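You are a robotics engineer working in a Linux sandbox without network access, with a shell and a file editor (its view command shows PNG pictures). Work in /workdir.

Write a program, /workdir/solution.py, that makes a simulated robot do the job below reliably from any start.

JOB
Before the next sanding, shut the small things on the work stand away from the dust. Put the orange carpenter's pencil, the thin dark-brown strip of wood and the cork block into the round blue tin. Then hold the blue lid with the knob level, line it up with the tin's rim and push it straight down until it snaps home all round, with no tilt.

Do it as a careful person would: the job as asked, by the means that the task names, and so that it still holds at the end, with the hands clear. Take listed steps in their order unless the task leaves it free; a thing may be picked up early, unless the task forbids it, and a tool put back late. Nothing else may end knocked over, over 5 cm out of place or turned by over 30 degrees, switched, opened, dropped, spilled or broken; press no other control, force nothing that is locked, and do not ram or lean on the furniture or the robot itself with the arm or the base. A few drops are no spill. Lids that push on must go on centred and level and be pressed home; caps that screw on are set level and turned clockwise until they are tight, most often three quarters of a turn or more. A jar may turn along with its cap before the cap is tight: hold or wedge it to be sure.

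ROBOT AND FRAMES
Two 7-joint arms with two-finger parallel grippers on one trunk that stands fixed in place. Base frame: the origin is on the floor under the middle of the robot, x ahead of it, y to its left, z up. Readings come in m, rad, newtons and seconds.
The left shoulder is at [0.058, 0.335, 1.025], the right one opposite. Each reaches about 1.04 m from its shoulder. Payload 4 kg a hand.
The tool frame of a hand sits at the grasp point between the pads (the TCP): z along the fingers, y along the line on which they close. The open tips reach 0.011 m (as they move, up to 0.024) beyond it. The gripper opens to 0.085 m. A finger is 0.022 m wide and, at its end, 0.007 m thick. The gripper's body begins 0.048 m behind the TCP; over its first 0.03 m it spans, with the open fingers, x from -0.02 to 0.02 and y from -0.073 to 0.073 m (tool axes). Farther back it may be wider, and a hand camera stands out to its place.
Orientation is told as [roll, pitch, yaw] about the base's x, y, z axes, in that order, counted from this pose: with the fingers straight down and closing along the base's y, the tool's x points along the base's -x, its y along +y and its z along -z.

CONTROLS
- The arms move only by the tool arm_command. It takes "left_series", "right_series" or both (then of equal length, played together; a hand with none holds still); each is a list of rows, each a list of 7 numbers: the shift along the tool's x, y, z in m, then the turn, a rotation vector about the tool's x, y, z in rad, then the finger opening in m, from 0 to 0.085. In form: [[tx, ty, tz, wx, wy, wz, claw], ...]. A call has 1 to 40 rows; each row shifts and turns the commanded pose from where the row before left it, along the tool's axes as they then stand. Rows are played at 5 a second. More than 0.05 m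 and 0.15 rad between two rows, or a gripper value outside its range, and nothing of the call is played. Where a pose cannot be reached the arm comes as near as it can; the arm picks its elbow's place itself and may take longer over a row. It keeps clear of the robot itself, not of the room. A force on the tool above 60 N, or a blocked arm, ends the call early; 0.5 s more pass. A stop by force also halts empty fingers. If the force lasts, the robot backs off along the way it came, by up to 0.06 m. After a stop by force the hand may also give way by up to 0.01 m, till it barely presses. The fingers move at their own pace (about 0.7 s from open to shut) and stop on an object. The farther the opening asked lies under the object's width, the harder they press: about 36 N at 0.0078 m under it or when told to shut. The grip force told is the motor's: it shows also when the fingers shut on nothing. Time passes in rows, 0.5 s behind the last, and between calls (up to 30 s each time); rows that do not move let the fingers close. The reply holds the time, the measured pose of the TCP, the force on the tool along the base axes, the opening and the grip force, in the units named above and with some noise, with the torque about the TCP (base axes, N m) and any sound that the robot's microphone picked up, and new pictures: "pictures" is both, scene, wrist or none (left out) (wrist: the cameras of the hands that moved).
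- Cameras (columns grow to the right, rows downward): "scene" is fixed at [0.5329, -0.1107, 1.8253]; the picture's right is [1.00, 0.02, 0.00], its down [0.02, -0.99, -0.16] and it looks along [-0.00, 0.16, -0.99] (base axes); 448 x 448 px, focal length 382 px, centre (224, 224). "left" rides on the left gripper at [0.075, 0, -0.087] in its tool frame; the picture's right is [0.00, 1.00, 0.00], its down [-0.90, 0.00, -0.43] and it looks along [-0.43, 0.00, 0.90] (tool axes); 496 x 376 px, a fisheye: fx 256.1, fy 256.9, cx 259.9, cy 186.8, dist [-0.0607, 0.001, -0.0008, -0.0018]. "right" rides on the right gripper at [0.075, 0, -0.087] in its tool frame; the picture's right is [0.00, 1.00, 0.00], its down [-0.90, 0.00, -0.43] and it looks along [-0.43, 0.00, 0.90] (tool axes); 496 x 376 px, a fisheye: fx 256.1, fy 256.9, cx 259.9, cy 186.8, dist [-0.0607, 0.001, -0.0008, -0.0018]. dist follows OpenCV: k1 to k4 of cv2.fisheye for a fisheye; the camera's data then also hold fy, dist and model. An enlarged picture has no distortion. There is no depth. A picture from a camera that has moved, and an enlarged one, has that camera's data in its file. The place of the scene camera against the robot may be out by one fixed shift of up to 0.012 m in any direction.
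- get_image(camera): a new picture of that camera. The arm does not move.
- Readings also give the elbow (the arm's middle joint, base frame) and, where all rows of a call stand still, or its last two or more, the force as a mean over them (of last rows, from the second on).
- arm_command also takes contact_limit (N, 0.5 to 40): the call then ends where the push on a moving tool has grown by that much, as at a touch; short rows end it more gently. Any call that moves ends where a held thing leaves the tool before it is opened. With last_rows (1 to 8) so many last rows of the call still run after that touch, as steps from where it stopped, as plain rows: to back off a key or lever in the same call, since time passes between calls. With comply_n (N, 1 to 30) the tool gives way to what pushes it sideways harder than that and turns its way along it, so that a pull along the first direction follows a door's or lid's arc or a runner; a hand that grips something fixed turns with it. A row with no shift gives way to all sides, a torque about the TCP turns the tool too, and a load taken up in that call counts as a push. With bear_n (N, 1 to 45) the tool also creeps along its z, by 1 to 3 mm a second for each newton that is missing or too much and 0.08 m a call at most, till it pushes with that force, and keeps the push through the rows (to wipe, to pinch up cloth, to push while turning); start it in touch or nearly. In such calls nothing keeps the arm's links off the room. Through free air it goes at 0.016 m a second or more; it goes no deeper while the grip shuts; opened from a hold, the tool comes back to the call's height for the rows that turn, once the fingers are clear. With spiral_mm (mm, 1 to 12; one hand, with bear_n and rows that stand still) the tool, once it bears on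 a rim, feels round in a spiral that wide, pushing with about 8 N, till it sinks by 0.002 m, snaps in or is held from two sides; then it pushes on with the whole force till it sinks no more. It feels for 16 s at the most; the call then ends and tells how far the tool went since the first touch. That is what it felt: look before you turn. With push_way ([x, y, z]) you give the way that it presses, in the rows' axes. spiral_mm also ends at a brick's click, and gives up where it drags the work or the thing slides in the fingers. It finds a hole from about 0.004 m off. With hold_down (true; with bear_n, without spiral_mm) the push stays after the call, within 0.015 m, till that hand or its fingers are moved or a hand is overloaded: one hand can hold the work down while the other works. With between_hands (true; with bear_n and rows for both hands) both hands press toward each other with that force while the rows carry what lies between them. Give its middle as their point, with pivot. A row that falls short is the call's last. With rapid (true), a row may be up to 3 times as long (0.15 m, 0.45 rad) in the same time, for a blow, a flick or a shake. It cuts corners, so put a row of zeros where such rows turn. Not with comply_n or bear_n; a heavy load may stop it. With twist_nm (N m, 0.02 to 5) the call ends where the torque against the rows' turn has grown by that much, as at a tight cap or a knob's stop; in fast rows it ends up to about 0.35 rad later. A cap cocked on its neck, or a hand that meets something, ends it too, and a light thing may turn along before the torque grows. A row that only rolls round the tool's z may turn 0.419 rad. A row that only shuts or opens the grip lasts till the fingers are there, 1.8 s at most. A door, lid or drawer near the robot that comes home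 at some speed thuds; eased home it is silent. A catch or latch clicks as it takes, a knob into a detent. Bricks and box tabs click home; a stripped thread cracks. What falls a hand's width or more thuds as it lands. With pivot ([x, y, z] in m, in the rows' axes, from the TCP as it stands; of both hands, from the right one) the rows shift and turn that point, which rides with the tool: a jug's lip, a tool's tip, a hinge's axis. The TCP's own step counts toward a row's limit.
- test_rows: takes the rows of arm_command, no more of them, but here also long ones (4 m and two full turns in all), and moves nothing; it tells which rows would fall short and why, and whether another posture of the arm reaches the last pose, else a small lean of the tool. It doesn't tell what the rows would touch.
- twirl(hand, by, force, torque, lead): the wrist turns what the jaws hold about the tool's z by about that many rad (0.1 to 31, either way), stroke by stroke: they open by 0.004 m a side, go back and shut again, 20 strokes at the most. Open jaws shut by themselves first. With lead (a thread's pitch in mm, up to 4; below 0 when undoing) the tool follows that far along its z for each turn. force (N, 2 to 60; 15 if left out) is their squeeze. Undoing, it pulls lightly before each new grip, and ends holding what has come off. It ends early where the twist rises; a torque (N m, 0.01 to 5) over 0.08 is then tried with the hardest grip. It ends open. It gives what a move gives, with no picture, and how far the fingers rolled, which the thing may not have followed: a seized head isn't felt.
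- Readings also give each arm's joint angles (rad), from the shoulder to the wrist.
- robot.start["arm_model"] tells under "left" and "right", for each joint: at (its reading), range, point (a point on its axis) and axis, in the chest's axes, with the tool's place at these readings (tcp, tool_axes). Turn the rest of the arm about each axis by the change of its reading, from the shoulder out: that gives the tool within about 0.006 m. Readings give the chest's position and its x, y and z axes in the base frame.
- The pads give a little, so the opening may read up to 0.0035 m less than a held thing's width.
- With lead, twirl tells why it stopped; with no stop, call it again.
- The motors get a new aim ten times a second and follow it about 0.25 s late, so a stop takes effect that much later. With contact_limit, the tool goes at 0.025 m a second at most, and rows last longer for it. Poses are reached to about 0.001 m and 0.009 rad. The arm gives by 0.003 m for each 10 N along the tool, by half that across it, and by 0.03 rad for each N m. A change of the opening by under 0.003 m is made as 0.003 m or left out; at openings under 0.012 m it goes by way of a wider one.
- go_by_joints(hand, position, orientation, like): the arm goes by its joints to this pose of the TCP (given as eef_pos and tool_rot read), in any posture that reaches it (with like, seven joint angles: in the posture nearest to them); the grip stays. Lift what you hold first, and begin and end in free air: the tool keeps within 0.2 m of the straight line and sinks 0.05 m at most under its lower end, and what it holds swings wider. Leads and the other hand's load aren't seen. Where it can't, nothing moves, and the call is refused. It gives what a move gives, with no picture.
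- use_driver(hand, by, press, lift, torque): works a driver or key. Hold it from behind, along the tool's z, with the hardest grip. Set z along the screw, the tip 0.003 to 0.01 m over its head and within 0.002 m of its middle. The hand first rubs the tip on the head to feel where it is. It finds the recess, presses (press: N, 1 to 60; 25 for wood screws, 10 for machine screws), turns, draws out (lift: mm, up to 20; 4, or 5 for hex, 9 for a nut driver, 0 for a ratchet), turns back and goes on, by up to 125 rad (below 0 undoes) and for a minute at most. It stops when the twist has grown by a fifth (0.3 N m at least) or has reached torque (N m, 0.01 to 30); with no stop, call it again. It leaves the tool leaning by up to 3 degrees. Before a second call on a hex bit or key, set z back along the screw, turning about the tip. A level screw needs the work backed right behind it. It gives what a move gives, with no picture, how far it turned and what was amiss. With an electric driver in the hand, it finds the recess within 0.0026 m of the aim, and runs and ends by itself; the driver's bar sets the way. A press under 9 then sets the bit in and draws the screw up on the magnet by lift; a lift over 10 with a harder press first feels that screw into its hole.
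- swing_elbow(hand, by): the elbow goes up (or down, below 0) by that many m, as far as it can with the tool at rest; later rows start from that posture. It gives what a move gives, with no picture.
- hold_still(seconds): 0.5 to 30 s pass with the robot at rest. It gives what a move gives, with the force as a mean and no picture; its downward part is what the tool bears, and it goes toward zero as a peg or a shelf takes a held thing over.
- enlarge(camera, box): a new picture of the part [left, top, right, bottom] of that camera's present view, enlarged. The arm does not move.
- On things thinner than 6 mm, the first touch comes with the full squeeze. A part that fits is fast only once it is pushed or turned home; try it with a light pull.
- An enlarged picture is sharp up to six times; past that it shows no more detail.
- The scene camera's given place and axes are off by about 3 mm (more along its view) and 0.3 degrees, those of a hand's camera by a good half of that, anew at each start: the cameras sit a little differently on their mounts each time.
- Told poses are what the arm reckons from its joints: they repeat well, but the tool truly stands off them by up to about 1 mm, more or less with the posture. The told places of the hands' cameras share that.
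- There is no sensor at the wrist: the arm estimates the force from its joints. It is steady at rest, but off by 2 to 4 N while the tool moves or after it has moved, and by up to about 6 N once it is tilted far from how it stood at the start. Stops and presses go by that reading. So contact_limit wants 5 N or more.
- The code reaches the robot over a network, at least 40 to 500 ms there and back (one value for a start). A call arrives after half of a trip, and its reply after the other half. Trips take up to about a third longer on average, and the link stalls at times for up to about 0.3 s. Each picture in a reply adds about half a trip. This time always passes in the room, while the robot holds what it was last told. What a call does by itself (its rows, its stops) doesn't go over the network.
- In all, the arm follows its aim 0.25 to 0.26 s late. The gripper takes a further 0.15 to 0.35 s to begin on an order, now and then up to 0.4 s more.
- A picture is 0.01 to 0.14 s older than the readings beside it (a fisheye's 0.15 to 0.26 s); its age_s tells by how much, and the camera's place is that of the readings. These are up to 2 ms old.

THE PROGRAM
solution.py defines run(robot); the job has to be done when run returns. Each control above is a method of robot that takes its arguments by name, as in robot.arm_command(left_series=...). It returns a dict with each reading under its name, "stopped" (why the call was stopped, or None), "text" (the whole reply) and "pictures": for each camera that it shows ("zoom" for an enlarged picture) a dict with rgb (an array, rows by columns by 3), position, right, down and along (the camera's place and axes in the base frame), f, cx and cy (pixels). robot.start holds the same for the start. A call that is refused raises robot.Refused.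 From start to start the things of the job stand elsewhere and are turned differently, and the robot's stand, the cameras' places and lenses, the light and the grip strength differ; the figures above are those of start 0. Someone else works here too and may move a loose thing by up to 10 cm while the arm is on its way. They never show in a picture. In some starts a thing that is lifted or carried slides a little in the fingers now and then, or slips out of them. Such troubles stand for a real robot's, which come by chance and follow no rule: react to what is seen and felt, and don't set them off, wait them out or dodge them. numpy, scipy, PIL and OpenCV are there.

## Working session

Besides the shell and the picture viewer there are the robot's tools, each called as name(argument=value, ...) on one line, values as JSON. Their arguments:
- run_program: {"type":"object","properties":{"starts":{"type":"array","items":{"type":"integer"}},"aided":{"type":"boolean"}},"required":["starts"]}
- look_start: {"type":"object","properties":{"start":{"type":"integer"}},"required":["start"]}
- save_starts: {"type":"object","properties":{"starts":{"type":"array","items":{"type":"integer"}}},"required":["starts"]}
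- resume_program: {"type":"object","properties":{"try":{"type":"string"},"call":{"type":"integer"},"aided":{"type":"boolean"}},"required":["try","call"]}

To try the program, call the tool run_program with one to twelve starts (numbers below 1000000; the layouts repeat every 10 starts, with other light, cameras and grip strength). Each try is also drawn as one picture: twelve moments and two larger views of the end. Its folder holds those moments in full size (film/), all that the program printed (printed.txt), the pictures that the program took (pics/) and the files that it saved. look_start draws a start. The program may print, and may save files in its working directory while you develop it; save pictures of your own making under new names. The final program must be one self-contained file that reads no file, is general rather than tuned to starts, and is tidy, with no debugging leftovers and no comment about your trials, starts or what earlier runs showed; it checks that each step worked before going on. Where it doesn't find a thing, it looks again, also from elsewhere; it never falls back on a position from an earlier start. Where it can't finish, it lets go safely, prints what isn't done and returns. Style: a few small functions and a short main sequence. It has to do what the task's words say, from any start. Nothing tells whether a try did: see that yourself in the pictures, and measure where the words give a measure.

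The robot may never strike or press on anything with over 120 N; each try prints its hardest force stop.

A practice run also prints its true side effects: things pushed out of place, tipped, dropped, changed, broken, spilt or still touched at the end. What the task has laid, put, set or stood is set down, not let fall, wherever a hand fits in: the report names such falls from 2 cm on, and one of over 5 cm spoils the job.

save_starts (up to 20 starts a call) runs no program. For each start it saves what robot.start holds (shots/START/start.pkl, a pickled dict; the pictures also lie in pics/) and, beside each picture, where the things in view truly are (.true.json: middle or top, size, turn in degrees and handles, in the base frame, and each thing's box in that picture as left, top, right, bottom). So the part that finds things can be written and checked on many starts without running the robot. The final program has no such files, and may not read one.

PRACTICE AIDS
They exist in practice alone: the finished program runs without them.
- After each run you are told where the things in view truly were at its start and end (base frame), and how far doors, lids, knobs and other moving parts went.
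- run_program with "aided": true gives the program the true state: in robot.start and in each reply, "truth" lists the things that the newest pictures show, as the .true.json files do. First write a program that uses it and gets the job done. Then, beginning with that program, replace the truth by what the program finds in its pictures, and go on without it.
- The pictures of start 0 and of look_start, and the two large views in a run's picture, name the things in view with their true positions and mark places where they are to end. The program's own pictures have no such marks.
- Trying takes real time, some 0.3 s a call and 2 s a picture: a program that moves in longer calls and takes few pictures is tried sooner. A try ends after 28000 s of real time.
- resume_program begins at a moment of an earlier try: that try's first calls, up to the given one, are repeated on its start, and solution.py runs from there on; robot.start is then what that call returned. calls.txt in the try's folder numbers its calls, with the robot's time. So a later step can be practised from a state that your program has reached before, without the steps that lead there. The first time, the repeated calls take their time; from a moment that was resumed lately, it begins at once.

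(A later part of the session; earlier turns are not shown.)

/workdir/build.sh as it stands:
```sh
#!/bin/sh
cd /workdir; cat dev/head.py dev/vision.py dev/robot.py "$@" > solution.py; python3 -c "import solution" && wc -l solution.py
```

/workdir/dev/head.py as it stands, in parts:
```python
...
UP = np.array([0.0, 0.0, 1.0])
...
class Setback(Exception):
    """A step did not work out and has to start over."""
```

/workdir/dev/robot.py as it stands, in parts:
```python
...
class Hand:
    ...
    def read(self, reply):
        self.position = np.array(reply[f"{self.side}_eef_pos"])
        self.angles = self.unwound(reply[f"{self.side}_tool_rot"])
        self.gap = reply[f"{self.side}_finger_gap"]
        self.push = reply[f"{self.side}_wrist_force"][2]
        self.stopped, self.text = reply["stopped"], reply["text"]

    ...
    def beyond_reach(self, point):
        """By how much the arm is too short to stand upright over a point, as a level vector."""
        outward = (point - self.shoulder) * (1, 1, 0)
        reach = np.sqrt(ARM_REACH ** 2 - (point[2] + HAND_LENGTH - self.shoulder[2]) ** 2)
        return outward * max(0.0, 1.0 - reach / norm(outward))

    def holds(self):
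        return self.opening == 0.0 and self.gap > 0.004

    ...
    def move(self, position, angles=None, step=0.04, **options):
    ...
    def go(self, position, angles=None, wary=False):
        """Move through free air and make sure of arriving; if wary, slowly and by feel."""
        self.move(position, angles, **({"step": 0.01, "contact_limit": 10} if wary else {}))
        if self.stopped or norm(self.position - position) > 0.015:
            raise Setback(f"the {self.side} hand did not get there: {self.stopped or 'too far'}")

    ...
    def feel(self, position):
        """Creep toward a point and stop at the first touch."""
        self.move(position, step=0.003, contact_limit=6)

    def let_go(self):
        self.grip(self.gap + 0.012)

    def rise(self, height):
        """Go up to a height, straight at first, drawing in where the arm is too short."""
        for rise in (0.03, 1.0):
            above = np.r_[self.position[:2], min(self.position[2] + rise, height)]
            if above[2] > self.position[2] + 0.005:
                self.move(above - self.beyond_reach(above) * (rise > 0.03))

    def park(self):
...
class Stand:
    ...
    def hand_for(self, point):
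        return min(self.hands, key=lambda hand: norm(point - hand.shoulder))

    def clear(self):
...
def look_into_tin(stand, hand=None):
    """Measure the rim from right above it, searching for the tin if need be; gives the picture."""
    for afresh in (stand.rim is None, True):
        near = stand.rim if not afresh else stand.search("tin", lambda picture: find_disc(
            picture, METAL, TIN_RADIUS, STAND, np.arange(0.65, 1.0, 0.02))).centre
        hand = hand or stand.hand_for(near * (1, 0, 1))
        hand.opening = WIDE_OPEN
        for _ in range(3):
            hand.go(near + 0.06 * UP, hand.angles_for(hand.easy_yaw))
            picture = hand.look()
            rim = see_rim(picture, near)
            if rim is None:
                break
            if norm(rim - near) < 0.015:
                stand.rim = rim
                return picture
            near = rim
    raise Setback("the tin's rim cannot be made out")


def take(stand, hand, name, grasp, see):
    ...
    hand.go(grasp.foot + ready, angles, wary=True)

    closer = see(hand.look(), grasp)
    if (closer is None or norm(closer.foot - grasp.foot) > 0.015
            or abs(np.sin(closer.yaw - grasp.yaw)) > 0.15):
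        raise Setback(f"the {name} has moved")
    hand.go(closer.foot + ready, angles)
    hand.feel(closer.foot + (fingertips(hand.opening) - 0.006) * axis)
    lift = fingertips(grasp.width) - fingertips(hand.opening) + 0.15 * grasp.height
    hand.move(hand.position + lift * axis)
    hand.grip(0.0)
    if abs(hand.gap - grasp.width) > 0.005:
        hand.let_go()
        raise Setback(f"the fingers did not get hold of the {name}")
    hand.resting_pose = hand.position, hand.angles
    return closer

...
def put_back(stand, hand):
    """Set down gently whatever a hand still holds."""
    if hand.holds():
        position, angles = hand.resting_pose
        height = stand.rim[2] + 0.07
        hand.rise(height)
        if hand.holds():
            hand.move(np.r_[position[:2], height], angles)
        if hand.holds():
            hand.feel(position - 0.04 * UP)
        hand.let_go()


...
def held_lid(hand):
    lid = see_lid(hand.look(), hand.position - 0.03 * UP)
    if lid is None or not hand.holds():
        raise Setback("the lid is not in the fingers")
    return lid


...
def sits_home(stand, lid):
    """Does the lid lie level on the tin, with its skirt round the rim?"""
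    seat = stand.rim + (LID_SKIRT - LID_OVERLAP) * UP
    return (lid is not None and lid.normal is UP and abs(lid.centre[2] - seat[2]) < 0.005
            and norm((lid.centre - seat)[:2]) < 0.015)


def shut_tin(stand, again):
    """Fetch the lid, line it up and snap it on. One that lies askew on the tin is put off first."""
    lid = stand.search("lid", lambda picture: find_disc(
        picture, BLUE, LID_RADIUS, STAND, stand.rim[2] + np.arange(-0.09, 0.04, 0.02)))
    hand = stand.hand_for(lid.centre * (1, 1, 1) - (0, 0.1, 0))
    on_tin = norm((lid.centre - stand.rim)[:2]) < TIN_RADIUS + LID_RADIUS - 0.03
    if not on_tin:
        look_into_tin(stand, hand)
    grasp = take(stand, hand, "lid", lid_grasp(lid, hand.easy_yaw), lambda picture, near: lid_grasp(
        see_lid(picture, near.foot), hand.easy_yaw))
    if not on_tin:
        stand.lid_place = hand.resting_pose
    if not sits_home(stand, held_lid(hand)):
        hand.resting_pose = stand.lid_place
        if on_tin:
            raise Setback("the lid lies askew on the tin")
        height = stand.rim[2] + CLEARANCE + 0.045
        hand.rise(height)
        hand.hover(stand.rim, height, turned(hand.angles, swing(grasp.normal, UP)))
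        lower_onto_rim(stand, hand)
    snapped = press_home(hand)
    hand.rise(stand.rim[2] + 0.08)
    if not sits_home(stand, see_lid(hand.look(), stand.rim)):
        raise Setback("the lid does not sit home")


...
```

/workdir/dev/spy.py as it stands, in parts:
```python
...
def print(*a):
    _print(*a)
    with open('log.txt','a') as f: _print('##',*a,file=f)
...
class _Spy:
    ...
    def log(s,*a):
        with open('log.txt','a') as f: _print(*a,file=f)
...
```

View /workdir/runs/009_start6/film.png

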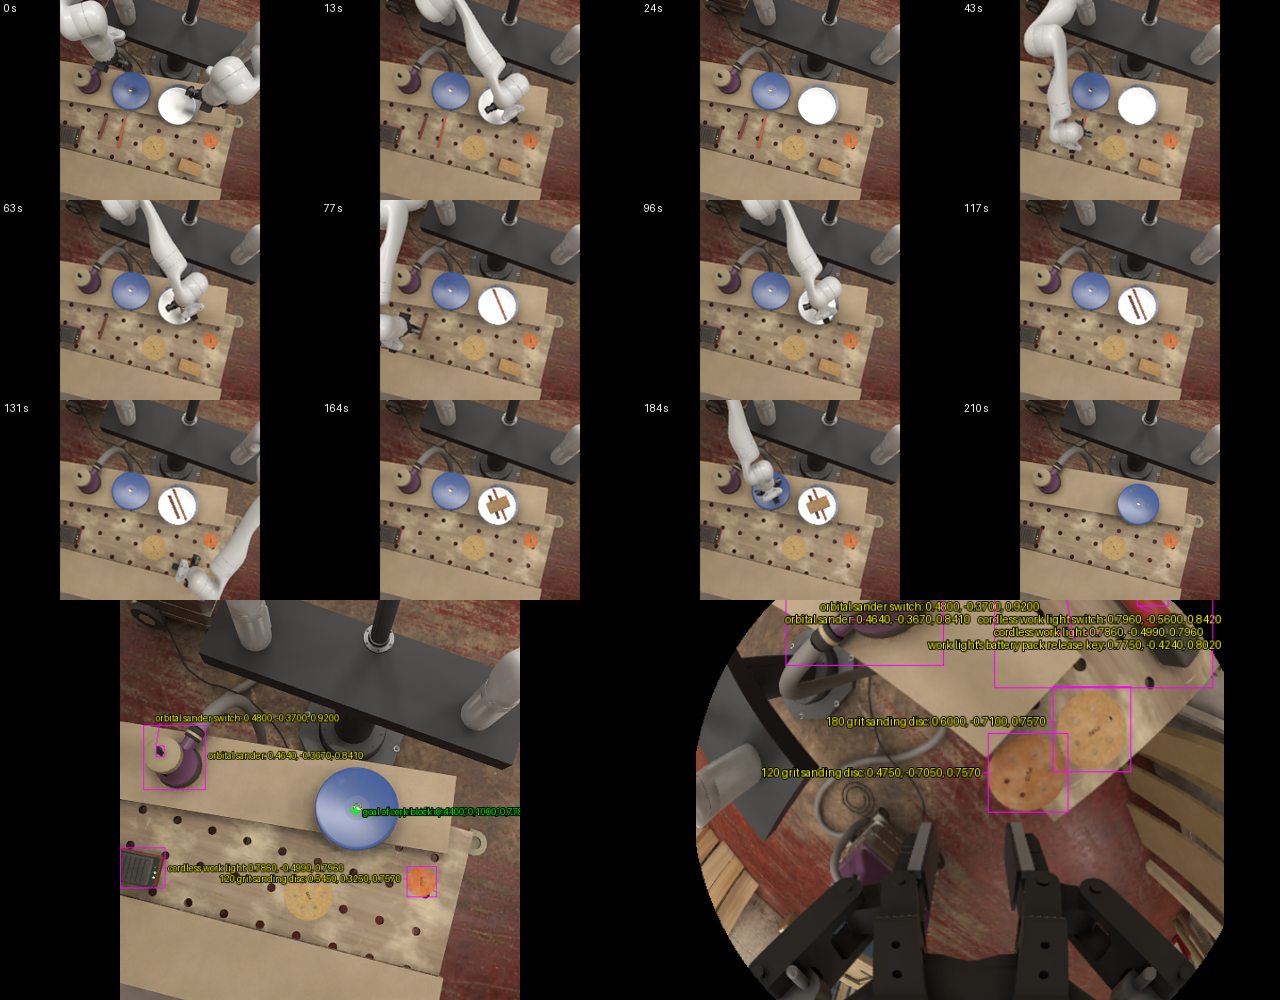

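```bash
cd /workdir && python3 - <<'E'
s=open('dev/robot.py').read()
def rep(a,b):
    global s
    assert s.count(a)==1,(a,s.count(a))
    s=s.replace(a,b)
rep('''        self.move(position, angles, **({"step"''','''        if self.opening == 0.0 and not self.holds():
            raise Setback(f"the {self.side} hand has lost its hold")
        self.move(position, angles, **({"step"''')
rep('''        """Go up to a height, straight at first, drawing in where the arm is too short."""
        for rise in (0.03, 1.0):
            above = np.r_[self.position[:2], min(self.position[2] + rise, height)]
            if above[2] > self.position[2] + 0.005:
                self.move(above - self.beyond_reach(above) * (rise > 0.03))
''','''        """Go up to a height, drawing in where the arm is too short."""
        above = np.r_[self.position[:2], height]
        if height > self.position[2]:
            self.move(above - self.beyond_reach(above))
''')
rep('''        return min(self.hands, key=lambda hand: norm(point - hand.shoulder))
''','''        """The right hand if it reaches with ease, else the nearer one."""
        return min(self.hands, key=lambda hand: max(norm((point - hand.shoulder)[:2]), 0.65))
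''')
rep("stand.hand_for(near * (1, 0, 1))","stand.hand_for(near)")
rep("stand.hand_for(lid.centre * (1, 1, 1) - (0, 0.1, 0))","stand.hand_for(lid.centre)")
rep('''    if hand.holds():
        position, angles = hand.resting_pose
        height = stand.rim[2] + 0.07
        hand.rise(height)
        if hand.holds():
            hand.move(np.r_[position[:2], height], angles)
        if hand.holds():
            hand.feel(position - 0.04 * UP)
        hand.let_go()
''','''    if hand.holds():
        hand.rise(stand.rim[2] + 0.07)
    if hand.holds():
        position, angles = hand.resting_pose
        hand.move(np.r_[position[:2], hand.position[2]], angles)
    if hand.holds():
        hand.feel(position - 0.04 * UP)
    if hand.opening == 0.0:
        hand.let_go()
''')
s=s.replace("0.15 * grasp.height","0.1 * grasp.height")
rep('''    if not on_tin:
        stand.lid_place = hand.resting_pose
    if not sits_home(stand, held_lid(hand)):
        hand.resting_pose = stand.lid_place
''','''    hand.resting_pose = stand.lid_place = stand.lid_place or hand.resting_pose
    if not sits_home(stand, held_lid(hand)):
''')
open('dev/robot.py','w').write(s)
E
./build.sh dev/spy.py
cat > summ.py <<'E'
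import sys,glob,re
for d in sorted(sum((glob.glob('/workdir/runs/'+p) for p in sys.argv[1:]),[]),key=lambda s:(s.split('_')[0],int(s.split('start')[-1]))):
    try: L=open(d+'/log.txt').read().split('\n')
    except FileNotFoundError: continue
    last={}
    for l in L:
        if l.startswith('        T '): last[l.split()[1]]=l.split(None,2)[2]
    print(d.split('/')[-1],'lid',last.get('lid'),'tin',last.get('tin'))
    for l in L:
        if l.startswith('##') and 'Done:' not in l or 'heard' in l or 'left the tool' in l or 'REFUSED' in l:
            print('   ',re.sub(r'\] \[[^]]*\] F','] F',l)[:150])
E
```

```text
712 solution.py
```

run_program(starts=[0,2,8,9,10,11,12,13,14,15], aided=true)

```text
start 0: the program ran to its end; ended at 235 s after 102 calls; force stops 0; side effects: none; picture: runs/010_start0/film.png
truly, at the start (base frame, m): carpenter's pencil middle [0.662, -0.12, 0.759], turned -172.0 degrees; biscuit tin top [0.44, 0.1, 0.778], turned 180.0 degrees; sapele offcut middle [0.675, -0.22, 0.759], turned -176.0 degrees; cork block middle [0.699, 0.272, 0.771], turned -85.0 degrees; biscuit tin middle [0.44, 0.1, 0.816], turned 180.0 degrees; orbital sander switch middle [0.48, -0.37, 0.92], turned to 0.1 degrees (shut 0.0, open 50.0); lid middle [0.45, -0.15, 0.791], turned 180.0 degrees; long MDF board middle [0.45, -0.14, 0.765], turned -79.0 degrees; 120 grit sanding disc middle [0.545, 0.325, 0.757], turned -160.0 degrees; orbital sander middle [0.464, -0.367, 0.841], turned -100.0 degrees
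truly, at the end (base frame, m): carpenter's pencil middle [0.429, 0.113, 0.781], turned -137.0 degrees; biscuit tin top [0.44, 0.101, 0.778], turned -180.0 degrees; sapele offcut middle [0.451, 0.088, 0.781], turned -138.0 degrees; cork block middle [0.435, 0.1, 0.8], turned -48.0 degrees; biscuit tin middle [0.44, 0.101, 0.816], turned -180.0 degrees; orbital sander switch middle [0.48, -0.37, 0.92], turned to -0.0 degrees (shut 0.0, open 50.0); 120 grit sanding disc middle [0.475, -0.705, 0.757], turned -140.0 degrees; orbital sander middle [0.464, -0.367, 0.841], turned -101.0 degrees; 180 grit sanding disc middle [0.6, -0.71, 0.757], turned 180.0 degrees; cordless work light switch middle [0.796, -0.56, 0.842], turned to -0.0 degrees (shut 0.0, open 50.0); 120 grit sanding disc middle [0.545, 0.325, 0.757], turned -160.0 degrees; cordless work light middle [0.786, -0.499, 0.796], turned -171.0 degrees; work light's battery pack release key middle [0.774, -0.425, 0.802], turned to -0.0 degrees (shut 0.0, open 14.0)
truly, parts that move: orbital sander switch turns from 0 (shut) to 50 (open) degrees: 0.1 at the start, 0 to 0.1 on the way, -0 at the end; cordless work light switch turns from 0 (shut) to 50 (open) degrees: -0 at the start, -0 to -0 on the way, -0 at the end; work light's battery pack release key turns from 0 (shut) to 14 (open) degrees: -0 at the start, -0 to -0 on the way, -0 at the end
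Done: the things are in the tin and its lid is snapped on.

start 2: the program ran to its end; ended at 206 s after 102 calls; force stops 0; side effects: none; picture: runs/010_start2/film.png
truly, at the start (base frame, m): carpenter's pencil middle [0.662, -0.17, 0.759], turned -172.0 degrees; biscuit tin top [0.44, 0.05, 0.778], turned 180.0 degrees; sapele offcut middle [0.695, -0.276, 0.759], turned -117.0 degrees; cork block middle [0.7, 0.25, 0.771], turned 180.0 degrees; biscuit tin middle [0.44, 0.05, 0.816], turned 180.0 degrees; orbital sander switch middle [0.48, -0.42, 0.92], turned to 0.1 degrees (shut 0.0, open 50.0); lid middle [0.45, -0.2, 0.791], turned 180.0 degrees; long MDF board middle [0.45, -0.19, 0.765], turned -79.0 degrees; orbital sander middle [0.464, -0.417, 0.841], turned -100.0 degrees; 120 grit sanding disc middle [0.545, 0.275, 0.757], turned -160.0 degrees
truly, at the end (base frame, m): carpenter's pencil middle [0.43, 0.061, 0.781], turned -138.0 degrees; biscuit tin top [0.44, 0.05, 0.778], turned 180.0 degrees; sapele offcut middle [0.45, 0.038, 0.781], turned -138.0 degrees; cork block middle [0.436, 0.051, 0.8], turned 132.0 degrees; biscuit tin middle [0.44, 0.05, 0.816], turned 180.0 degrees; orbital sander switch middle [0.48, -0.42, 0.92], turned to -0.0 degrees (shut 0.0, open 50.0); orbital sander middle [0.464, -0.417, 0.841], turned -100.0 degrees; 120 grit sanding disc middle [0.475, -0.755, 0.757], turned -140.0 degrees; 180 grit sanding disc middle [0.6, -0.76, 0.757], turned 180.0 degrees; cordless work light switch middle [0.796, -0.61, 0.842], turned to -0.0 degrees (shut 0.0, open 50.0); work light's battery pack release key middle [0.774, -0.475, 0.802], turned to -0.0 degrees (shut 0.0, open 14.0); cordless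 work light middle [0.786, -0.549, 0.796], turned -171.0 degrees; work light's battery pack middle [0.765, -0.417, 0.799], turned -171.0 degrees; 120 grit sanding disc middle [0.545, 0.275, 0.757], turned -160.0 degrees
truly, parts that move: orbital sander switch turns from 0 (shut) to 50 (open) degrees: 0.1 at the start, 0 to 0.1 on the way, -0 at the end; cordless work light switch turns from 0 (shut) to 50 (open) degrees: -0 at the start, -0 to -0 on the way, -0 at the end; work light's battery pack release key turns from 0 (shut) to 14 (open) degrees: -0 at the start, -0 to -0 on the way, -0 at the end
Done: the things are in the tin and its lid is snapped on.

start 8: the program ran to its end; ended at 192 s after 100 calls; force stops 0; side effects: none; picture: runs/010_start8/film.png
truly, at the start (base frame, m): carpenter's pencil middle [0.662, -0.17, 0.759], turned -172.0 degrees; biscuit tin top [0.44, 0.05, 0.778], turned 180.0 degrees; sapele offcut middle [0.684, -0.279, 0.759], turned 101.0 degrees; cork block middle [0.7, 0.25, 0.771], turned 180.0 degrees; biscuit tin middle [0.44, 0.05, 0.816], turned 180.0 degrees; orbital sander switch middle [0.48, -0.42, 0.92], turned to 0.1 degrees (shut 0.0, open 50.0); lid middle [0.45, -0.2, 0.791], turned 180.0 degrees; long MDF board middle [0.45, -0.19, 0.765], turned -79.0 degrees; orbital sander middle [0.464, -0.417, 0.841], turned -100.0 degrees
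truly, at the end (base frame, m): carpenter's pencil middle [0.431, 0.062, 0.781], turned -138.0 degrees; biscuit tin top [0.44, 0.05, 0.778], turned 180.0 degrees; sapele offcut middle [0.451, 0.038, 0.781], turned 42.0 degrees; cork block middle [0.439, 0.054, 0.8], turned 133.0 degrees; biscuit tin middle [0.44, 0.05, 0.816], turned 180.0 degrees; orbital sander switch middle [0.48, -0.42, 0.92], turned to -0.0 degrees (shut 0.0, open 50.0); orbital sander middle [0.464, -0.417, 0.841], turned -100.0 degrees; 120 grit sanding disc middle [0.475, -0.755, 0.757], turned -140.0 degrees; 180 grit sanding disc middle [0.6, -0.76, 0.757], turned 180.0 degrees; cordless work light switch middle [0.796, -0.61, 0.842], turned to -0.0 degrees (shut 0.0, open 50.0); work light's battery pack release key middle [0.774, -0.475, 0.802], turned to -0.0 degrees (shut 0.0, open 14.0); cordless work light middle [0.786, -0.549, 0.796], turned -171.0 degrees; work light's battery pack middle [0.765, -0.417, 0.799], turned -171.0 degrees; 120 grit sanding disc middle [0.545, 0.275, 0.757], turned -160.0 degrees
truly, parts that move: orbital sander switch turns from 0 (shut) to 50 (open) degrees: 0.1 at the start, 0 to 0.1 on the way, -0 at the end; cordless work light switch turns from 0 (shut) to 50 (open) degrees: -0 at the start, -0 to -0 on the way, -0 at the end; work light's battery pack release key turns from 0 (shut) to 14 (open) degrees: -0 at the start, -0 to -0 on the way, -0 at the end
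Done: the things are in the tin and its lid is snapped on.

start 9: the program ran to its end; ended at 211 s after 96 calls; force stops 0; side effects: none; picture: runs/010_start9/film.png
truly, at the start (base frame, m): carpenter's pencil middle [0.612, -0.12, 0.759], turned -172.0 degrees; biscuit tin top [0.39, 0.1, 0.778], turned 180.0 degrees; sapele offcut middle [0.627, -0.252, 0.759], turned 95.0 degrees; cork block middle [0.65, 0.3, 0.771], turned 180.0 degrees; biscuit tin middle [0.39, 0.1, 0.816], turned 180.0 degrees; orbital sander switch middle [0.43, -0.37, 0.92], turned to 0.1 degrees (shut 0.0, open 50.0); lid middle [0.4, -0.15, 0.791], turned 180.0 degrees; orbital sander middle [0.414, -0.367, 0.841], turned -100.0 degrees; long MDF board middle [0.4, -0.14, 0.765], turned -79.0 degrees; 120 grit sanding disc middle [0.495, 0.325, 0.757], turned -160.0 degrees; work light's battery pack middle [0.715, -0.367, 0.799], turned -171.0 degrees
truly, at the end (base frame, m): carpenter's pencil middle [0.379, 0.111, 0.781], turned -138.0 degrees; biscuit tin top [0.389, 0.099, 0.778], turned -180.0 degrees; sapele offcut middle [0.401, 0.087, 0.781], turned 43.0 degrees; cork block middle [0.39, 0.099, 0.8], turned 133.0 degrees; biscuit tin middle [0.389, 0.099, 0.816], turned -180.0 degrees; orbital sander switch middle [0.43, -0.37, 0.92], turned to -0.0 degrees (shut 0.0, open 50.0); 120 grit sanding disc middle [0.425, -0.705, 0.757], turned -140.0 degrees; orbital sander middle [0.414, -0.367, 0.841], turned -101.0 degrees; 180 grit sanding disc middle [0.55, -0.71, 0.757], turned 180.0 degrees; cordless work light switch middle [0.746, -0.56, 0.842], turned to -0.0 degrees (shut 0.0, open 50.0); cordless work light middle [0.736, -0.499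, 0.796], turned -171.0 degrees; 120 grit sanding disc middle [0.495, 0.325, 0.757], turned -160.0 degrees; work light's battery pack release key middle [0.724, -0.425, 0.802], turned to -0.0 degrees (shut 0.0, open 14.0); work light's battery pack middle [0.715, -0.367, 0.799], turned -171.0 degrees
truly, parts that move: orbital sander switch turns from 0 (shut) to 50 (open) degrees: 0.1 at the start, 0 to 0.1 on the way, -0 at the end; cordless work light switch turns from 0 (shut) to 50 (open) degrees: -0 at the start, -0 to -0 on the way, -0 at the end; work light's battery pack release key turns from 0 (shut) to 14 (open) degrees: -0 at the start, -0 to -0 on the way, -0 at the end
Done: the things are in the tin and its lid is snapped on.

start 10: the program ran to its end; ended at 193 s after 98 calls; force stops 0; side effects: none; picture: runs/010_start10/film.png
truly, at the start (base frame, m): carpenter's pencil middle [0.662, -0.12, 0.759], turned -172.0 degrees; biscuit tin top [0.44, 0.1, 0.778], turned 180.0 degrees; sapele offcut middle [0.675, -0.22, 0.759], turned -176.0 degrees; cork block middle [0.699, 0.272, 0.771], turned -85.0 degrees; biscuit tin middle [0.44, 0.1, 0.816], turned 180.0 degrees; orbital sander switch middle [0.48, -0.37, 0.92], turned to 0.1 degrees (shut 0.0, open 50.0); lid middle [0.45, -0.15, 0.791], turned 180.0 degrees; orbital sander middle [0.464, -0.367, 0.841], turned -100.0 degrees; long MDF board middle [0.45, -0.14, 0.765], turned -79.0 degrees; 120 grit sanding disc middle [0.545, 0.325, 0.757], turned -160.0 degrees
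truly, at the end (base frame, m): carpenter's pencil middle [0.43, 0.112, 0.781], turned -138.0 degrees; biscuit tin top [0.441, 0.101, 0.778], turned 180.0 degrees; sapele offcut middle [0.452, 0.089, 0.781], turned -138.0 degrees; cork block middle [0.438, 0.103, 0.8], turned -48.0 degrees; biscuit tin middle [0.441, 0.101, 0.816], turned 180.0 degrees; orbital sander switch middle [0.48, -0.37, 0.92], turned to -0.0 degrees (shut 0.0, open 50.0); 120 grit sanding disc middle [0.475, -0.705, 0.757], turned -140.0 degrees; orbital sander middle [0.464, -0.367, 0.841], turned -100.0 degrees; 180 grit sanding disc middle [0.6, -0.71, 0.757], turned 180.0 degrees; cordless work light switch middle [0.796, -0.56, 0.842], turned to -0.0 degrees (shut 0.0, open 50.0); 120 grit sanding disc middle [0.545, 0.325, 0.757], turned -160.0 degrees; cordless work light middle [0.786, -0.499, 0.796], turned -171.0 degrees; work light's battery pack release key middle [0.774, -0.425, 0.802], turned to -0.0 degrees (shut 0.0, open 14.0)
truly, parts that move: orbital sander switch turns from 0 (shut) to 50 (open) degrees: 0.1 at the start, 0 to 0.1 on the way, -0 at the end; cordless work light switch turns from 0 (shut) to 50 (open) degrees: -0 at the start, -0 to -0 on the way, -0 at the end; work light's battery pack release key turns from 0 (shut) to 14 (open) degrees: -0 at the start, -0 to -0 on the way, -0 at the end
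Done: the things are in the tin and its lid is snapped on.

start 11: the program ran to its end; ended at 223 s after 100 calls; force stops 0; side effects: none; picture: runs/010_start11/film.png
truly, at the start (base frame, m): carpenter's pencil middle [0.662, -0.22, 0.759], turned -172.0 degrees; biscuit tin top [0.44, 0.0, 0.778], turned 180.0 degrees; sapele offcut middle [0.687, -0.398, 0.759], turned 95.0 degrees; cork block middle [0.7, 0.2, 0.771], turned -180.0 degrees; biscuit tin middle [0.44, 0.0, 0.816], turned 180.0 degrees; orbital sander switch middle [0.481, -0.469, 0.92], turned to 0.1 degrees (shut 0.0, open 50.0); lid middle [0.45, -0.25, 0.791], turned 180.0 degrees; long MDF board middle [0.45, -0.24, 0.765], turned -79.0 degrees; orbital sander middle [0.464, -0.467, 0.841], turned -100.0 degrees
truly, at the end (base frame, m): carpenter's pencil middle [0.432, 0.01, 0.781], turned -138.0 degrees; biscuit tin top [0.44, 0.0, 0.778], turned -180.0 degrees; sapele offcut middle [0.453, -0.014, 0.781], turned 42.0 degrees; cork block middle [0.438, 0.003, 0.8], turned 132.0 degrees; biscuit tin middle [0.44, 0.0, 0.816], turned -180.0 degrees; orbital sander switch middle [0.48, -0.47, 0.92], turned to -0.0 degrees (shut 0.0, open 50.0); orbital sander middle [0.464, -0.467, 0.841], turned -101.0 degrees; 120 grit sanding disc middle [0.475, -0.805, 0.757], turned -140.0 degrees; 180 grit sanding disc middle [0.6, -0.81, 0.757], turned -180.0 degrees; cordless work light switch middle [0.796, -0.66, 0.842], turned to -0.0 degrees (shut 0.0, open 50.0); work light's battery pack release key middle [0.775, -0.524, 0.802], turned to -0.0 degrees (shut 0.0, open 14.0); work light's battery pack middle [0.765, -0.467, 0.799], turned -171.0 degrees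; cordless work light middle [0.786, -0.599, 0.796], turned -171.0 degrees
truly, parts that move: orbital sander switch turns from 0 (shut) to 50 (open) degrees: 0.1 at the start, 0 to 0.1 on the way, -0 at the end; cordless work light switch turns from 0 (shut) to 50 (open) degrees: -0 at the start, -0 to -0 on the way, -0 at the end; work light's battery pack release key turns from 0 (shut) to 14 (open) degrees: -0 at the start, -0 to -0 on the way, -0 at the end
Done: the things are in the tin and its lid is snapped on.

start 12: the program ran to its end; ended at 190 s after 104 calls; force stops 0; side effects: none; picture: runs/010_start12/film.png
truly, at the start (base frame, m): carpenter's pencil middle [0.662, -0.17, 0.759], turned -172.0 degrees; biscuit tin top [0.44, 0.05, 0.778], turned 180.0 degrees; sapele offcut middle [0.695, -0.276, 0.759], turned -117.0 degrees; cork block middle [0.7, 0.25, 0.771], turned -180.0 degrees; biscuit tin middle [0.44, 0.05, 0.816], turned 180.0 degrees; orbital sander switch middle [0.481, -0.419, 0.92], turned to 0.1 degrees (shut 0.0, open 50.0); lid middle [0.45, -0.2, 0.791], turned 180.0 degrees; orbital sander middle [0.464, -0.417, 0.841], turned -100.0 degrees; long MDF board middle [0.45, -0.19, 0.765], turned -79.0 degrees; 120 grit sanding disc middle [0.545, 0.275, 0.757], turned -160.0 degrees
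truly, at the end (base frame, m): carpenter's pencil middle [0.429, 0.064, 0.781], turned -139.0 degrees; biscuit tin top [0.44, 0.05, 0.778], turned -180.0 degrees; sapele offcut middle [0.451, 0.038, 0.781], turned -138.0 degrees; cork block middle [0.438, 0.053, 0.8], turned 133.0 degrees; biscuit tin middle [0.44, 0.05, 0.816], turned -180.0 degrees; orbital sander switch middle [0.48, -0.42, 0.92], turned to -0.0 degrees (shut 0.0, open 50.0); orbital sander middle [0.464, -0.417, 0.841], turned -100.0 degrees; 120 grit sanding disc middle [0.475, -0.755, 0.757], turned -140.0 degrees; 180 grit sanding disc middle [0.6, -0.76, 0.757], turned -180.0 degrees; cordless work light switch middle [0.796, -0.61, 0.842], turned to -0.0 degrees (shut 0.0, open 50.0); work light's battery pack release key middle [0.775, -0.474, 0.802], turned to -0.0 degrees (shut 0.0, open 14.0); cordless work light middle [0.786, -0.549, 0.796], turned -171.0 degrees; work light's battery pack middle [0.765, -0.417, 0.799], turned -171.0 degrees; 120 grit sanding disc middle [0.545, 0.275, 0.757], turned -160.0 degrees
truly, parts that move: orbital sander switch turns from 0 (shut) to 50 (open) degrees: 0.1 at the start, 0 to 0.1 on the way, -0 at the end; cordless work light switch turns from 0 (shut) to 50 (open) degrees: -0 at the start, -0 to -0 on the way, -0 at the end; work light's battery pack release key turns from 0 (shut) to 14 (open) degrees: -0 at the start, -0 to -0 on the way, -0 at the end
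Done: the things are in the tin and its lid is snapped on.

start 13: the program ran to its end; ended at 235 s after 115 calls; force stops 0; side effects: none; picture: runs/010_start13/film.png
truly, at the start (base frame, m): carpenter's pencil middle [0.662, -0.17, 0.759], turned -172.0 degrees; biscuit tin top [0.44, 0.05, 0.778], turned 180.0 degrees; sapele offcut middle [0.672, -0.327, 0.759], turned 83.0 degrees; cork block middle [0.7, 0.25, 0.771], turned -180.0 degrees; biscuit tin middle [0.44, 0.05, 0.816], turned 180.0 degrees; orbital sander switch middle [0.481, -0.419, 0.92], turned to 0.1 degrees (shut 0.0, open 50.0); lid middle [0.45, -0.2, 0.791], turned 180.0 degrees; orbital sander middle [0.464, -0.417, 0.841], turned -100.0 degrees; long MDF board middle [0.45, -0.19, 0.765], turned -79.0 degrees; 120 grit sanding disc middle [0.545, 0.275, 0.757], turned -160.0 degrees
truly, at the end (base frame, m): carpenter's pencil middle [0.429, 0.063, 0.781], turned -138.0 degrees; biscuit tin top [0.44, 0.05, 0.778], turned -180.0 degrees; sapele offcut middle [0.45, 0.036, 0.781], turned 43.0 degrees; cork block middle [0.437, 0.051, 0.8], turned 133.0 degrees; biscuit tin middle [0.44, 0.05, 0.816], turned -180.0 degrees; orbital sander switch middle [0.48, -0.42, 0.92], turned to -0.0 degrees (shut 0.0, open 50.0); orbital sander middle [0.464, -0.417, 0.841], turned -100.0 degrees; 120 grit sanding disc middle [0.475, -0.755, 0.757], turned -140.0 degrees; 180 grit sanding disc middle [0.6, -0.76, 0.757], turned -180.0 degrees; cordless work light switch middle [0.796, -0.61, 0.842], turned to -0.0 degrees (shut 0.0, open 50.0); work light's battery pack release key middle [0.775, -0.474, 0.802], turned to -0.0 degrees (shut 0.0, open 14.0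); cordless work light middle [0.786, -0.549, 0.796], turned -171.0 degrees; work light's battery pack middle [0.765, -0.417, 0.799], turned -171.0 degrees; 120 grit sanding disc middle [0.545, 0.275, 0.757], turned -160.0 degrees
truly, parts that move: orbital sander switch turns from 0 (shut) to 50 (open) degrees: 0.1 at the start, 0 to 0.1 on the way, -0 at the end; cordless work light switch turns from 0 (shut) to 50 (open) degrees: -0 at the start, -0 to -0 on the way, -0 at the end; work light's battery pack release key turns from 0 (shut) to 14 (open) degrees: -0 at the start, -0 to -0 on the way, -0 at the end
Setback: the right hand did not get there: stopped in row 8 (right hand): the held thing left the tool; the commanded pose is now the measured one
Done: the things are in the tin and its lid is snapped on.

start 14: the program ran to its end; ended at 202 s after 99 calls; force stops 0; side effects: none; picture: runs/010_start14/film.png
truly, at the start (base frame, m): carpenter's pencil middle [0.662, -0.17, 0.759], turned -172.0 degrees; biscuit tin top [0.44, 0.05, 0.778], turned 180.0 degrees; sapele offcut middle [0.686, -0.278, 0.759], turned 92.0 degrees; cork block middle [0.701, 0.215, 0.771], turned 91.0 degrees; biscuit tin middle [0.44, 0.05, 0.816], turned 180.0 degrees; orbital sander switch middle [0.48, -0.42, 0.92], turned to 0.1 degrees (shut 0.0, open 50.0); lid middle [0.45, -0.2, 0.791], turned 180.0 degrees; long MDF board middle [0.45, -0.19, 0.765], turned -79.0 degrees; 120 grit sanding disc middle [0.545, 0.275, 0.757], turned -160.0 degrees; orbital sander middle [0.464, -0.417, 0.841], turned -100.0 degrees; worn sanding disc middle [0.68, 0.015, 0.757], turned -130.0 degrees
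truly, at the end (base frame, m): carpenter's pencil middle [0.432, 0.061, 0.781], turned -137.0 degrees; biscuit tin top [0.44, 0.051, 0.778], turned -180.0 degrees; sapele offcut middle [0.451, 0.038, 0.781], turned 43.0 degrees; cork block middle [0.437, 0.054, 0.8], turned 132.0 degrees; biscuit tin middle [0.44, 0.051, 0.816], turned -180.0 degrees; orbital sander switch middle [0.48, -0.42, 0.92], turned to -0.0 degrees (shut 0.0, open 50.0); orbital sander middle [0.464, -0.417, 0.841], turned -100.0 degrees; 120 grit sanding disc middle [0.475, -0.755, 0.757], turned -140.0 degrees; 180 grit sanding disc middle [0.6, -0.76, 0.757], turned 180.0 degrees; cordless work light switch middle [0.796, -0.61, 0.842], turned to -0.0 degrees (shut 0.0, open 50.0); work light's battery pack release key middle [0.774, -0.475, 0.802], turned to -0.0 degrees (shut 0.0, open 14.0); cordless work light middle [0.786, -0.549, 0.796], turned -171.0 degrees; work light's battery pack middle [0.765, -0.417, 0.799], turned -171.0 degrees; 120 grit sanding disc middle [0.545, 0.275, 0.757], turned -160.0 degrees
truly, parts that move: orbital sander switch turns from 0 (shut) to 50 (open) degrees: 0.1 at the start, 0 to 0.1 on the way, -0 at the end; cordless work light switch turns from 0 (shut) to 50 (open) degrees: -0 at the start, -0 to -0 on the way, -0 at the end; work light's battery pack release key turns from 0 (shut) to 14 (open) degrees: -0 at the start, -0 to -0 on the way, -0 at the end
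Done: the things are in the tin and its lid is snapped on.

start 15: the program ran to its end; ended at 190 s after 98 calls; force stops 0; side effects: none; picture: runs/010_start15/film.png
truly, at the start (base frame, m): carpenter's pencil middle [0.612, -0.12, 0.759], turned -172.0 degrees; biscuit tin top [0.39, 0.1, 0.778], turned 180.0 degrees; sapele offcut middle [0.641, -0.215, 0.759], turned 114.0 degrees; cork block middle [0.65, 0.3, 0.771], turned 180.0 degrees; biscuit tin middle [0.39, 0.1, 0.816], turned 180.0 degrees; orbital sander switch middle [0.43, -0.37, 0.92], turned to 0.1 degrees (shut 0.0, open 50.0); 120 grit sanding disc middle [0.495, 0.325, 0.757], turned -160.0 degrees; lid middle [0.4, -0.15, 0.791], turned 180.0 degrees; long MDF board middle [0.4, -0.14, 0.765], turned -79.0 degrees; orbital sander middle [0.414, -0.367, 0.841], turned -100.0 degrees; worn sanding disc middle [0.63, 0.065, 0.757], turned -130.0 degrees
truly, at the end (base frame, m): carpenter's pencil middle [0.38, 0.112, 0.781], turned -137.0 degrees; biscuit tin top [0.39, 0.101, 0.778], turned -180.0 degrees; sapele offcut middle [0.401, 0.088, 0.781], turned 43.0 degrees; cork block middle [0.39, 0.104, 0.8], turned 132.0 degrees; biscuit tin middle [0.39, 0.101, 0.816], turned -180.0 degrees; orbital sander switch middle [0.43, -0.37, 0.92], turned to -0.0 degrees (shut 0.0, open 50.0); 120 grit sanding disc middle [0.425, -0.705, 0.757], turned -140.0 degrees; orbital sander middle [0.414, -0.367, 0.841], turned -101.0 degrees; 180 grit sanding disc middle [0.55, -0.71, 0.757], turned 180.0 degrees; cordless work light switch middle [0.746, -0.56, 0.842], turned to -0.0 degrees (shut 0.0, open 50.0); cordless work light middle [0.736, -0.499, 0.796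], turned -171.0 degrees; 120 grit sanding disc middle [0.495, 0.325, 0.757], turned -160.0 degrees; work light's battery pack release key middle [0.724, -0.425, 0.802], turned to -0.0 degrees (shut 0.0, open 14.0); work light's battery pack middle [0.715, -0.367, 0.799], turned -171.0 degrees
truly, parts that move: orbital sander switch turns from 0 (shut) to 50 (open) degrees: 0.1 at the start, 0 to 0.1 on the way, -0 at the end; cordless work light switch turns from 0 (shut) to 50 (open) degrees: -0 at the start, -0 to -0 on the way, -0 at the end; work light's battery pack release key turns from 0 (shut) to 14 (open) degrees: -0 at the start, -0 to -0 on the way, -0 at the end
Done: the things are in the tin and its lid is snapped on.
```

```bash
cd /workdir; python3 summ.py '010_*'; grep -n -B8 -A14 'left the tool' runs/010_start13/log.txt | cut -c1-150 | head -60
```

```text
010_start0 lid [0.44, 0.101, 0.862] -179.0 0 tin [0.44, 0.101, 0.816] -180.0 0
    95 220 r press_home<shut_tin [0.4364, 0.098, 0.8931] F [-3.0, -5.4, 9.1] g 0.0205 heard: snap
010_start2 lid [0.44, 0.05, 0.862] -180.0 0 tin [0.44, 0.05, 0.816] 180.0 0
    95 195 r press_home<shut_tin [0.441, 0.0511, 0.8899] F [-2.7, -4.1, 8.2] g 0.0211 heard: snap
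010_start8 lid [0.44, 0.05, 0.862] -180.0 0 tin [0.44, 0.05, 0.816] 180.0 0
    93 181 r press_home<shut_tin [0.4389, 0.0492, 0.8887] F [0.2, -4.8, 10.3] g 0.0212 heard: snap
010_start9 lid [0.389, 0.099, 0.862] 180.0 0 tin [0.389, 0.099, 0.816] -180.0 0
    89 198 r feel<lower_onto_rim<shut_tin [0.3869, 0.0966, 0.8891] F [-0.4, -1.2, -0.9] g 0.0205 heard: snap stopped in row 14 (right hand): the force on 
010_start10 lid [0.441, 0.101, 0.862] 180.0 0 tin [0.441, 0.101, 0.816] 180.0 0
    91 181 r feel<lower_onto_rim<shut_tin [0.4418, 0.1011, 0.8897] F [0.0, -0.5, -0.9] g 0.0203 heard: snap stopped in row 10 (right hand): the force on t
    92 182 r press_home<shut_tin [0.4425, 0.1022, 0.8891] F [0.8, 0.6, 2.6] g 0.0203 heard: pop
    93 183 r press_home<shut_tin [0.4422, 0.1019, 0.8896] F [0.6, -0.1, 2.2] g 0.0203 heard: snap
010_start11 lid [0.44, 0.0, 0.862] -179.0 0 tin [0.44, 0.0, 0.816] -180.0 0
    93 210 r press_home<shut_tin [0.4402, 0.0002, 0.8905] F [-3.5, -2.9, 9.8] g 0.0208 heard: snap
010_start12 lid [0.44, 0.05, 0.862] -180.0 0 tin [0.44, 0.05, 0.816] -180.0 0
    97 180 r press_home<shut_tin [0.4395, 0.0489, 0.8884] F [-2.7, -4.2, 9.0] g 0.0213 heard: snap
010_start13 lid [0.44, 0.05, 0.862] -180.0 0 tin [0.44, 0.05, 0.816] -180.0 0
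    21 44 r go<hover<lay_in_tin [0.4625, 0.0278, 0.9072] F [-0.4, -1.9, 0.1] g 0.0 stopped in row 8 (right hand): the held thing left the tool; the comma
    ## Setback: the right hand did not get there: stopped in row 8 (right hand): the held thing left the tool; the commanded pose is now the measured one
    108 224 r feel<lower_onto_rim<shut_tin [0.4394, 0.0491, 0.8897] F [-1.1, -1.2, -1.8] g 0.0212 heard: snap stopped in row 16 (right hand): the force on
010_start14 lid [0.44, 0.051, 0.862] -180.0 0 tin [0.44, 0.051, 0.816] -180.0 0
    92 189 r press_home<shut_tin [0.4404, 0.0509, 0.8884] F [-1.0, -2.1, 2.5] g 0.0204 heard: snap
010_start15 lid [0.39, 0.101, 0.862] -178.0 0 tin [0.39, 0.101, 0.816] -180.0 0
    91 179 r press_home<shut_tin [0.3888, 0.0989, 0.8888] F [-1.6, -4.8, 9.6] g 0.0203 heard: snap
26-        = see_bar [ 0.6617 -0.1702  0.7653] 0.1456 [0.17  0.013 0.007] 0.975
27-16 34 r go<take<put_away [0.6621, -0.1703, 0.8055] [-0.002, 0.002, -2.993] F [-1.9, -1.9, -0.1] g 0.0349
28-17 38 r feel<take<put_away [0.6622, -0.1693, 0.7792] [-0.002, 0.0, -2.993] F [0.7, -1.8, 1.4] g 0.0349 stopped in row 11 (right hand): the force on
29-18 39 r take<put_away [0.6627, -0.17, 0.7813] [-0.002, 0.002, -2.993] F [0.1, -1.0, 0.1] g 0.0349
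30-19 40 r grip<take<put_away [0.6624, -0.1698, 0.7813] [-0.002, 0.002, -2.993] F [-0.4, -1.6, 0.6] g 0.0133
31-        T pencil [0.662, -0.17, 0.76] -171.0 0
32-20 42 r rise<lay_in_tin<put_away [0.6625, -0.17, 0.908] [-0.002, 0.002, -2.991] F [-0.1, -0.4, -0.9] g 0.013
33-        T pencil [0.662, -0.17, 0.884] -171.0 0
34:21 44 r go<hover<lay_in_tin [0.4625, 0.0278, 0.9072] [-0.001, 0.0, -2.482] F [-0.4, -1.9, 0.1] g 0.0 stopped in row 8 (right hand): the held thing 
35-        T pencil [0.491, 0.004, 0.862] -148.0 180
36:## Setback: the right hand did not get there: stopped in row 8 (right hand): the held thing left the tool; the commanded pose is now the measured o
37-22 45 r grip<let_go<put_back [0.4626, 0.028, 0.9076] [-0.003, 0.0, -2.482] F [-0.8, -2.0, 0.8] g 0.0119
38-23 47 r rise<park [0.4616, 0.0277, 1.0298] [-0.003, 0.0, -2.482] F [-0.5, -1.4, 0.3] g 0.0119
39-24 52 r park [0.4502, -0.6003, 1.0504] [0.002, 0.002, -2.248] F [0.4, -1.0, -0.8] g 0.0119
40-25 57 r go<look_into_tin<lies_in_tin [0.4409, 0.0482, 0.9225] [-0.002, -0.003, -2.251] F [-0.4, -0.8, -0.4] g 0.0853
41-26 look<look_into_tin<lies_in_tin picture right
42-        = see_rim [0.4396 0.0491 0.863 ]
43-        = see_bar None
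44-        = floor_cover 0.0
45-27 60 r rise<park<clear [0.4412, 0.0481, 1.0296] [-0.002, -0.003, -2.251] F [1.5, -1.8, 1.3] g 0.0853
46-28 65 r park<clear<views [0.4501, -0.5999, 1.0496] [-0.002, 0.0, -2.251] F [0.5, -0.8, 0.2] g 0.0853
47-29 views<search<put_away picture scene
48-30 70 r go<hover<take [0.4725, -0.0119, 0.9829] [0.002, 0.003, -2.585] F [-1.5, -2.9, 1.2] g 0.0353
49-31 look<take<put_away picture right
50-        = see_bar [0.4911 0.0032 0.8674] 0.5524 [0.17  0.013 0.007] 0.95
```

```bash
cd /workdir && for s in 10 0 14; do echo == $s; grep -A22 'held_lid<shut_tin' runs/010_start$s/log.txt | cut -c1-170 | grep -v 'T \(pencil\|strip\|cork\)'; done
```

```text
== 10
85 look<held_lid<shut_tin picture right
        T lid [0.451, -0.151, 0.791] -180.0 0
        = see_lid [ 0.451  -0.1511  0.7865] [0. 0. 1.] 0.7444
86 174 r rise<shut_tin [0.451, -0.1502, 0.924] [0.002, 0.005, -2.25] F [-0.5, -0.8, -0.1] g 0.0203
        T lid [0.45, -0.151, 0.896] 180.0 0
87 177 r go<hover<shut_tin [0.4416, 0.0998, 0.9226] [0.002, 0.005, -2.25] F [0.0, -0.4, 0.0] g 0.0203
        T lid [0.44, 0.099, 0.895] -180.0 0
88 look<held_lid<line_up picture right
        T lid [0.44, 0.099, 0.895] 180.0 0
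        = see_lid [0.4411 0.099  0.8914] [0. 0. 1.] 0.7444
89 178 r go<line_up<lower_onto_rim [0.4421, 0.1014, 0.9121] [0.001, 0.007, -2.251] F [0.5, -0.7, -1.1] g 0.0203
        T lid [0.441, 0.101, 0.884] 180.0 0
90 look<held_lid<line_up picture right
        = see_lid [0.4414 0.1008 0.8801] [0. 0. 1.] 0.7444
91 181 r feel<lower_onto_rim<shut_tin [0.4418, 0.1011, 0.8897] [0.003, 0.009, -2.249] F [0.0, -0.5, -0.9] g 0.0203 heard: snap stopped in row 10 (right hand): the force o
        T tin [0.44, 0.101, 0.816] 180.0 0
        T lid [0.44, 0.101, 0.862] 180.0 0
92 182 r press_home<shut_tin [0.4425, 0.1022, 0.8891] [0.001, 0.007, -2.249] F [0.8, 0.6, 2.6] g 0.0203 heard: pop
== 0
85 look<held_lid<shut_tin picture right
        T lid [0.449, -0.15, 0.791] 180.0 0
        = see_lid [ 0.4465 -0.1516  0.7849] [0. 0. 1.] 0.7556
86 206 r rise<shut_tin [0.4461, -0.1521, 0.9234] [0.005, 0.0, -2.25] F [-0.7, -1.4, -2.2] g 0.0205
        T lid [0.449, -0.149, 0.892] -179.0 3
87 210 r go<hover<shut_tin [0.4379, 0.0973, 0.9218] [0.003, 0.002, -2.25] F [0.9, -1.8, -1.4] g 0.0205
        T lid [0.44, 0.101, 0.891] -179.0 3
88 look<held_lid<line_up picture right
        = see_lid [0.4375 0.099  0.8847] [ 0.0442 -0.0362  0.9984] 0.7556
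89 212 r go<line_up<lower_onto_rim [0.4347, 0.0995, 0.9151] [0.058, -0.004, -2.251] F [0.1, 0.7, -2.6] g 0.0205
        T lid [0.438, 0.102, 0.884] -179.0 0
90 look<held_lid<line_up picture right
        T lid [0.439, 0.102, 0.884] -179.0 0
        = see_lid [0.4361 0.0998 0.878 ] [0. 0. 1.] 0.7611
91 214 r go<line_up<lower_onto_rim [0.4361, 0.0983, 0.9151] [0.058, -0.004, -2.251] F [-0.1, -0.7, -1.0] g 0.0205
        T lid [0.44, 0.101, 0.884] -179.0 0
92 look<held_lid<line_up picture right
        = see_lid [0.437  0.0987 0.8776] [0. 0. 1.] 0.7556
93 218 r feel<lower_onto_rim<shut_tin [0.4364, 0.098, 0.8944] [0.054, 0.002, -2.252] F [-0.1, -2.2, -0.6] g 0.0205 stopped in row 10 (right hand): the force on the tool c
        T lid [0.44, 0.101, 0.863] -179.0 0
94 219 r press_home<shut_tin [0.4365, 0.0983, 0.8941] [0.054, 0.0, -2.252] F [-1.2, -4.7, 4.1] g 0.0205
95 220 r press_home<shut_tin [0.4364, 0.098, 0.8931] [0.054, 0.002, -2.252] F [-3.0, -5.4, 9.1] g 0.0205 heard: snap
== 14
85 look<held_lid<shut_tin picture right
        = see_lid [ 0.4489 -0.2016  0.7891] [0. 0. 1.] 0.7389
86 181 r rise<shut_tin [0.4492, -0.2004, 0.928] [0.004, -0.004, -2.246] F [0.5, -0.3, -0.7] g 0.0213
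        T lid [0.449, -0.201, 0.901] -180.0 0
87 184 r go<hover<shut_tin [0.4412, 0.0495, 0.9278] [0.006, 0.004, -2.248] F [-0.1, 0.9, 0.0] g 0.0213
        T lid [0.441, 0.05, 0.901] -180.0 0
88 look<held_lid<line_up picture right
        T lid [0.441, 0.05, 0.901] 180.0 0
        = see_lid [0.4416 0.0481 0.8998] [0. 0. 1.] 0.7389
89 185 r go<line_up<lower_onto_rim [0.44, 0.0521, 0.9106] [0.007, 0.004, -2.248] F [-1.3, 1.0, -1.4] g 0.0213
        T lid [0.44, 0.052, 0.884] 180.0 0
90 look<held_lid<line_up picture right
        = see_lid [0.4402 0.0508 0.882 ] [0. 0. 1.] 0.7389
91 188 r feel<lower_onto_rim<shut_tin [0.4406, 0.0511, 0.89] [0.005, 0.005, -2.248] F [-1.0, -1.1, -1.3] g 0.0204 stopped in row 10 (right hand): the force on the tool ch
        T tin [0.44, 0.051, 0.816] -180.0 0
        T lid [0.44, 0.051, 0.864] -180.0 1
92 189 r press_home<shut_tin [0.4404, 0.0509, 0.8884] [0.002, 0.004, -2.248] F [-1.0, -2.1, 2.5] g 0.0204 heard: snap
        T lid [0.44, 0.051, 0.862] -180.0 0
```

```bash
cd /workdir && tail -22 runs/010_start10/log.txt | cut -c1-190; tail -12 runs/010_start10/calls.txt | cut -c1-330; python3 - <<'E'
import pickle,glob,sys
R=pickle.load(open('/workdir/runs/010_start10/rec.pkl','rb'))
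print([(r['n'],r['tag']) for r in R][-5:])
E
```

```text
90 look<held_lid<line_up picture right
        = see_lid [0.4414 0.1008 0.8801] [0. 0. 1.] 0.7444
91 181 r feel<lower_onto_rim<shut_tin [0.4418, 0.1011, 0.8897] [0.003, 0.009, -2.249] F [0.0, -0.5, -0.9] g 0.0203 heard: snap stopped in row 10 (right hand): the force on the tool changed b
        T pencil [0.43, 0.112, 0.781] -138.0 0
        T strip [0.451, 0.088, 0.781] -138.0 0
        T cork [0.437, 0.102, 0.8] -48.0 2
        T tin [0.44, 0.101, 0.816] 180.0 0
        T lid [0.44, 0.101, 0.862] 180.0 0
92 182 r press_home<shut_tin [0.4425, 0.1022, 0.8891] [0.001, 0.007, -2.249] F [0.8, 0.6, 2.6] g 0.0203 heard: pop
        T strip [0.452, 0.089, 0.781] -138.0 0
        T cork [0.438, 0.103, 0.8] -48.0 2
        T tin [0.441, 0.101, 0.816] 180.0 0
        T lid [0.441, 0.102, 0.861] 180.0 0
93 183 r press_home<shut_tin [0.4422, 0.1019, 0.8896] [0.001, 0.007, -2.249] F [0.6, -0.1, 2.2] g 0.0203 heard: snap
        T lid [0.441, 0.101, 0.862] 180.0 0
94 184 r grip<let_go<press_home [0.442, 0.1017, 0.8889] [0.001, 0.007, -2.249] F [0.0, 0.1, 1.1] g 0.0323
95 185 r rise<shut_tin [0.4419, 0.1016, 0.9391] [0.001, 0.007, -2.249] F [0.5, -0.1, 0.1] g 0.0323
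96 look<shut_tin picture right
        = see_lid [0.4423 0.1011 0.8577] [0. 0. 1.] 0.8722
## Done: the things are in the tin and its lid is snapped on.
97 187 r rise<park<clear [0.4417, 0.1025, 1.0307] [0.001, 0.009, -2.249] F [-0.3, 0.5, 1.1] g 0.0323
98 193 r park<clear [0.45, -0.5997, 1.0497] [0.002, -0.003, -2.246] F [1.1, -0.2, 1.2] g 0.0323
87 177.2 s arm_command
88 177.3 s get_image
89 178.3 s arm_command
90 178.4 s get_image
91 181.2 s arm_command
92 182.1 s arm_command
93 182.9 s arm_command
94 184.1 s arm_command
95 185.2 s arm_command
96 185.3 s get_image
97 186.8 s arm_command
98 192.7 s go_by_joints
[(80, 'look<take<shut_tin'), (85, 'look<held_lid<shut_tin'), (88, 'look<held_lid<line_up'), (90, 'look<held_lid<line_up'), (96, 'look<shut_tin')]
```

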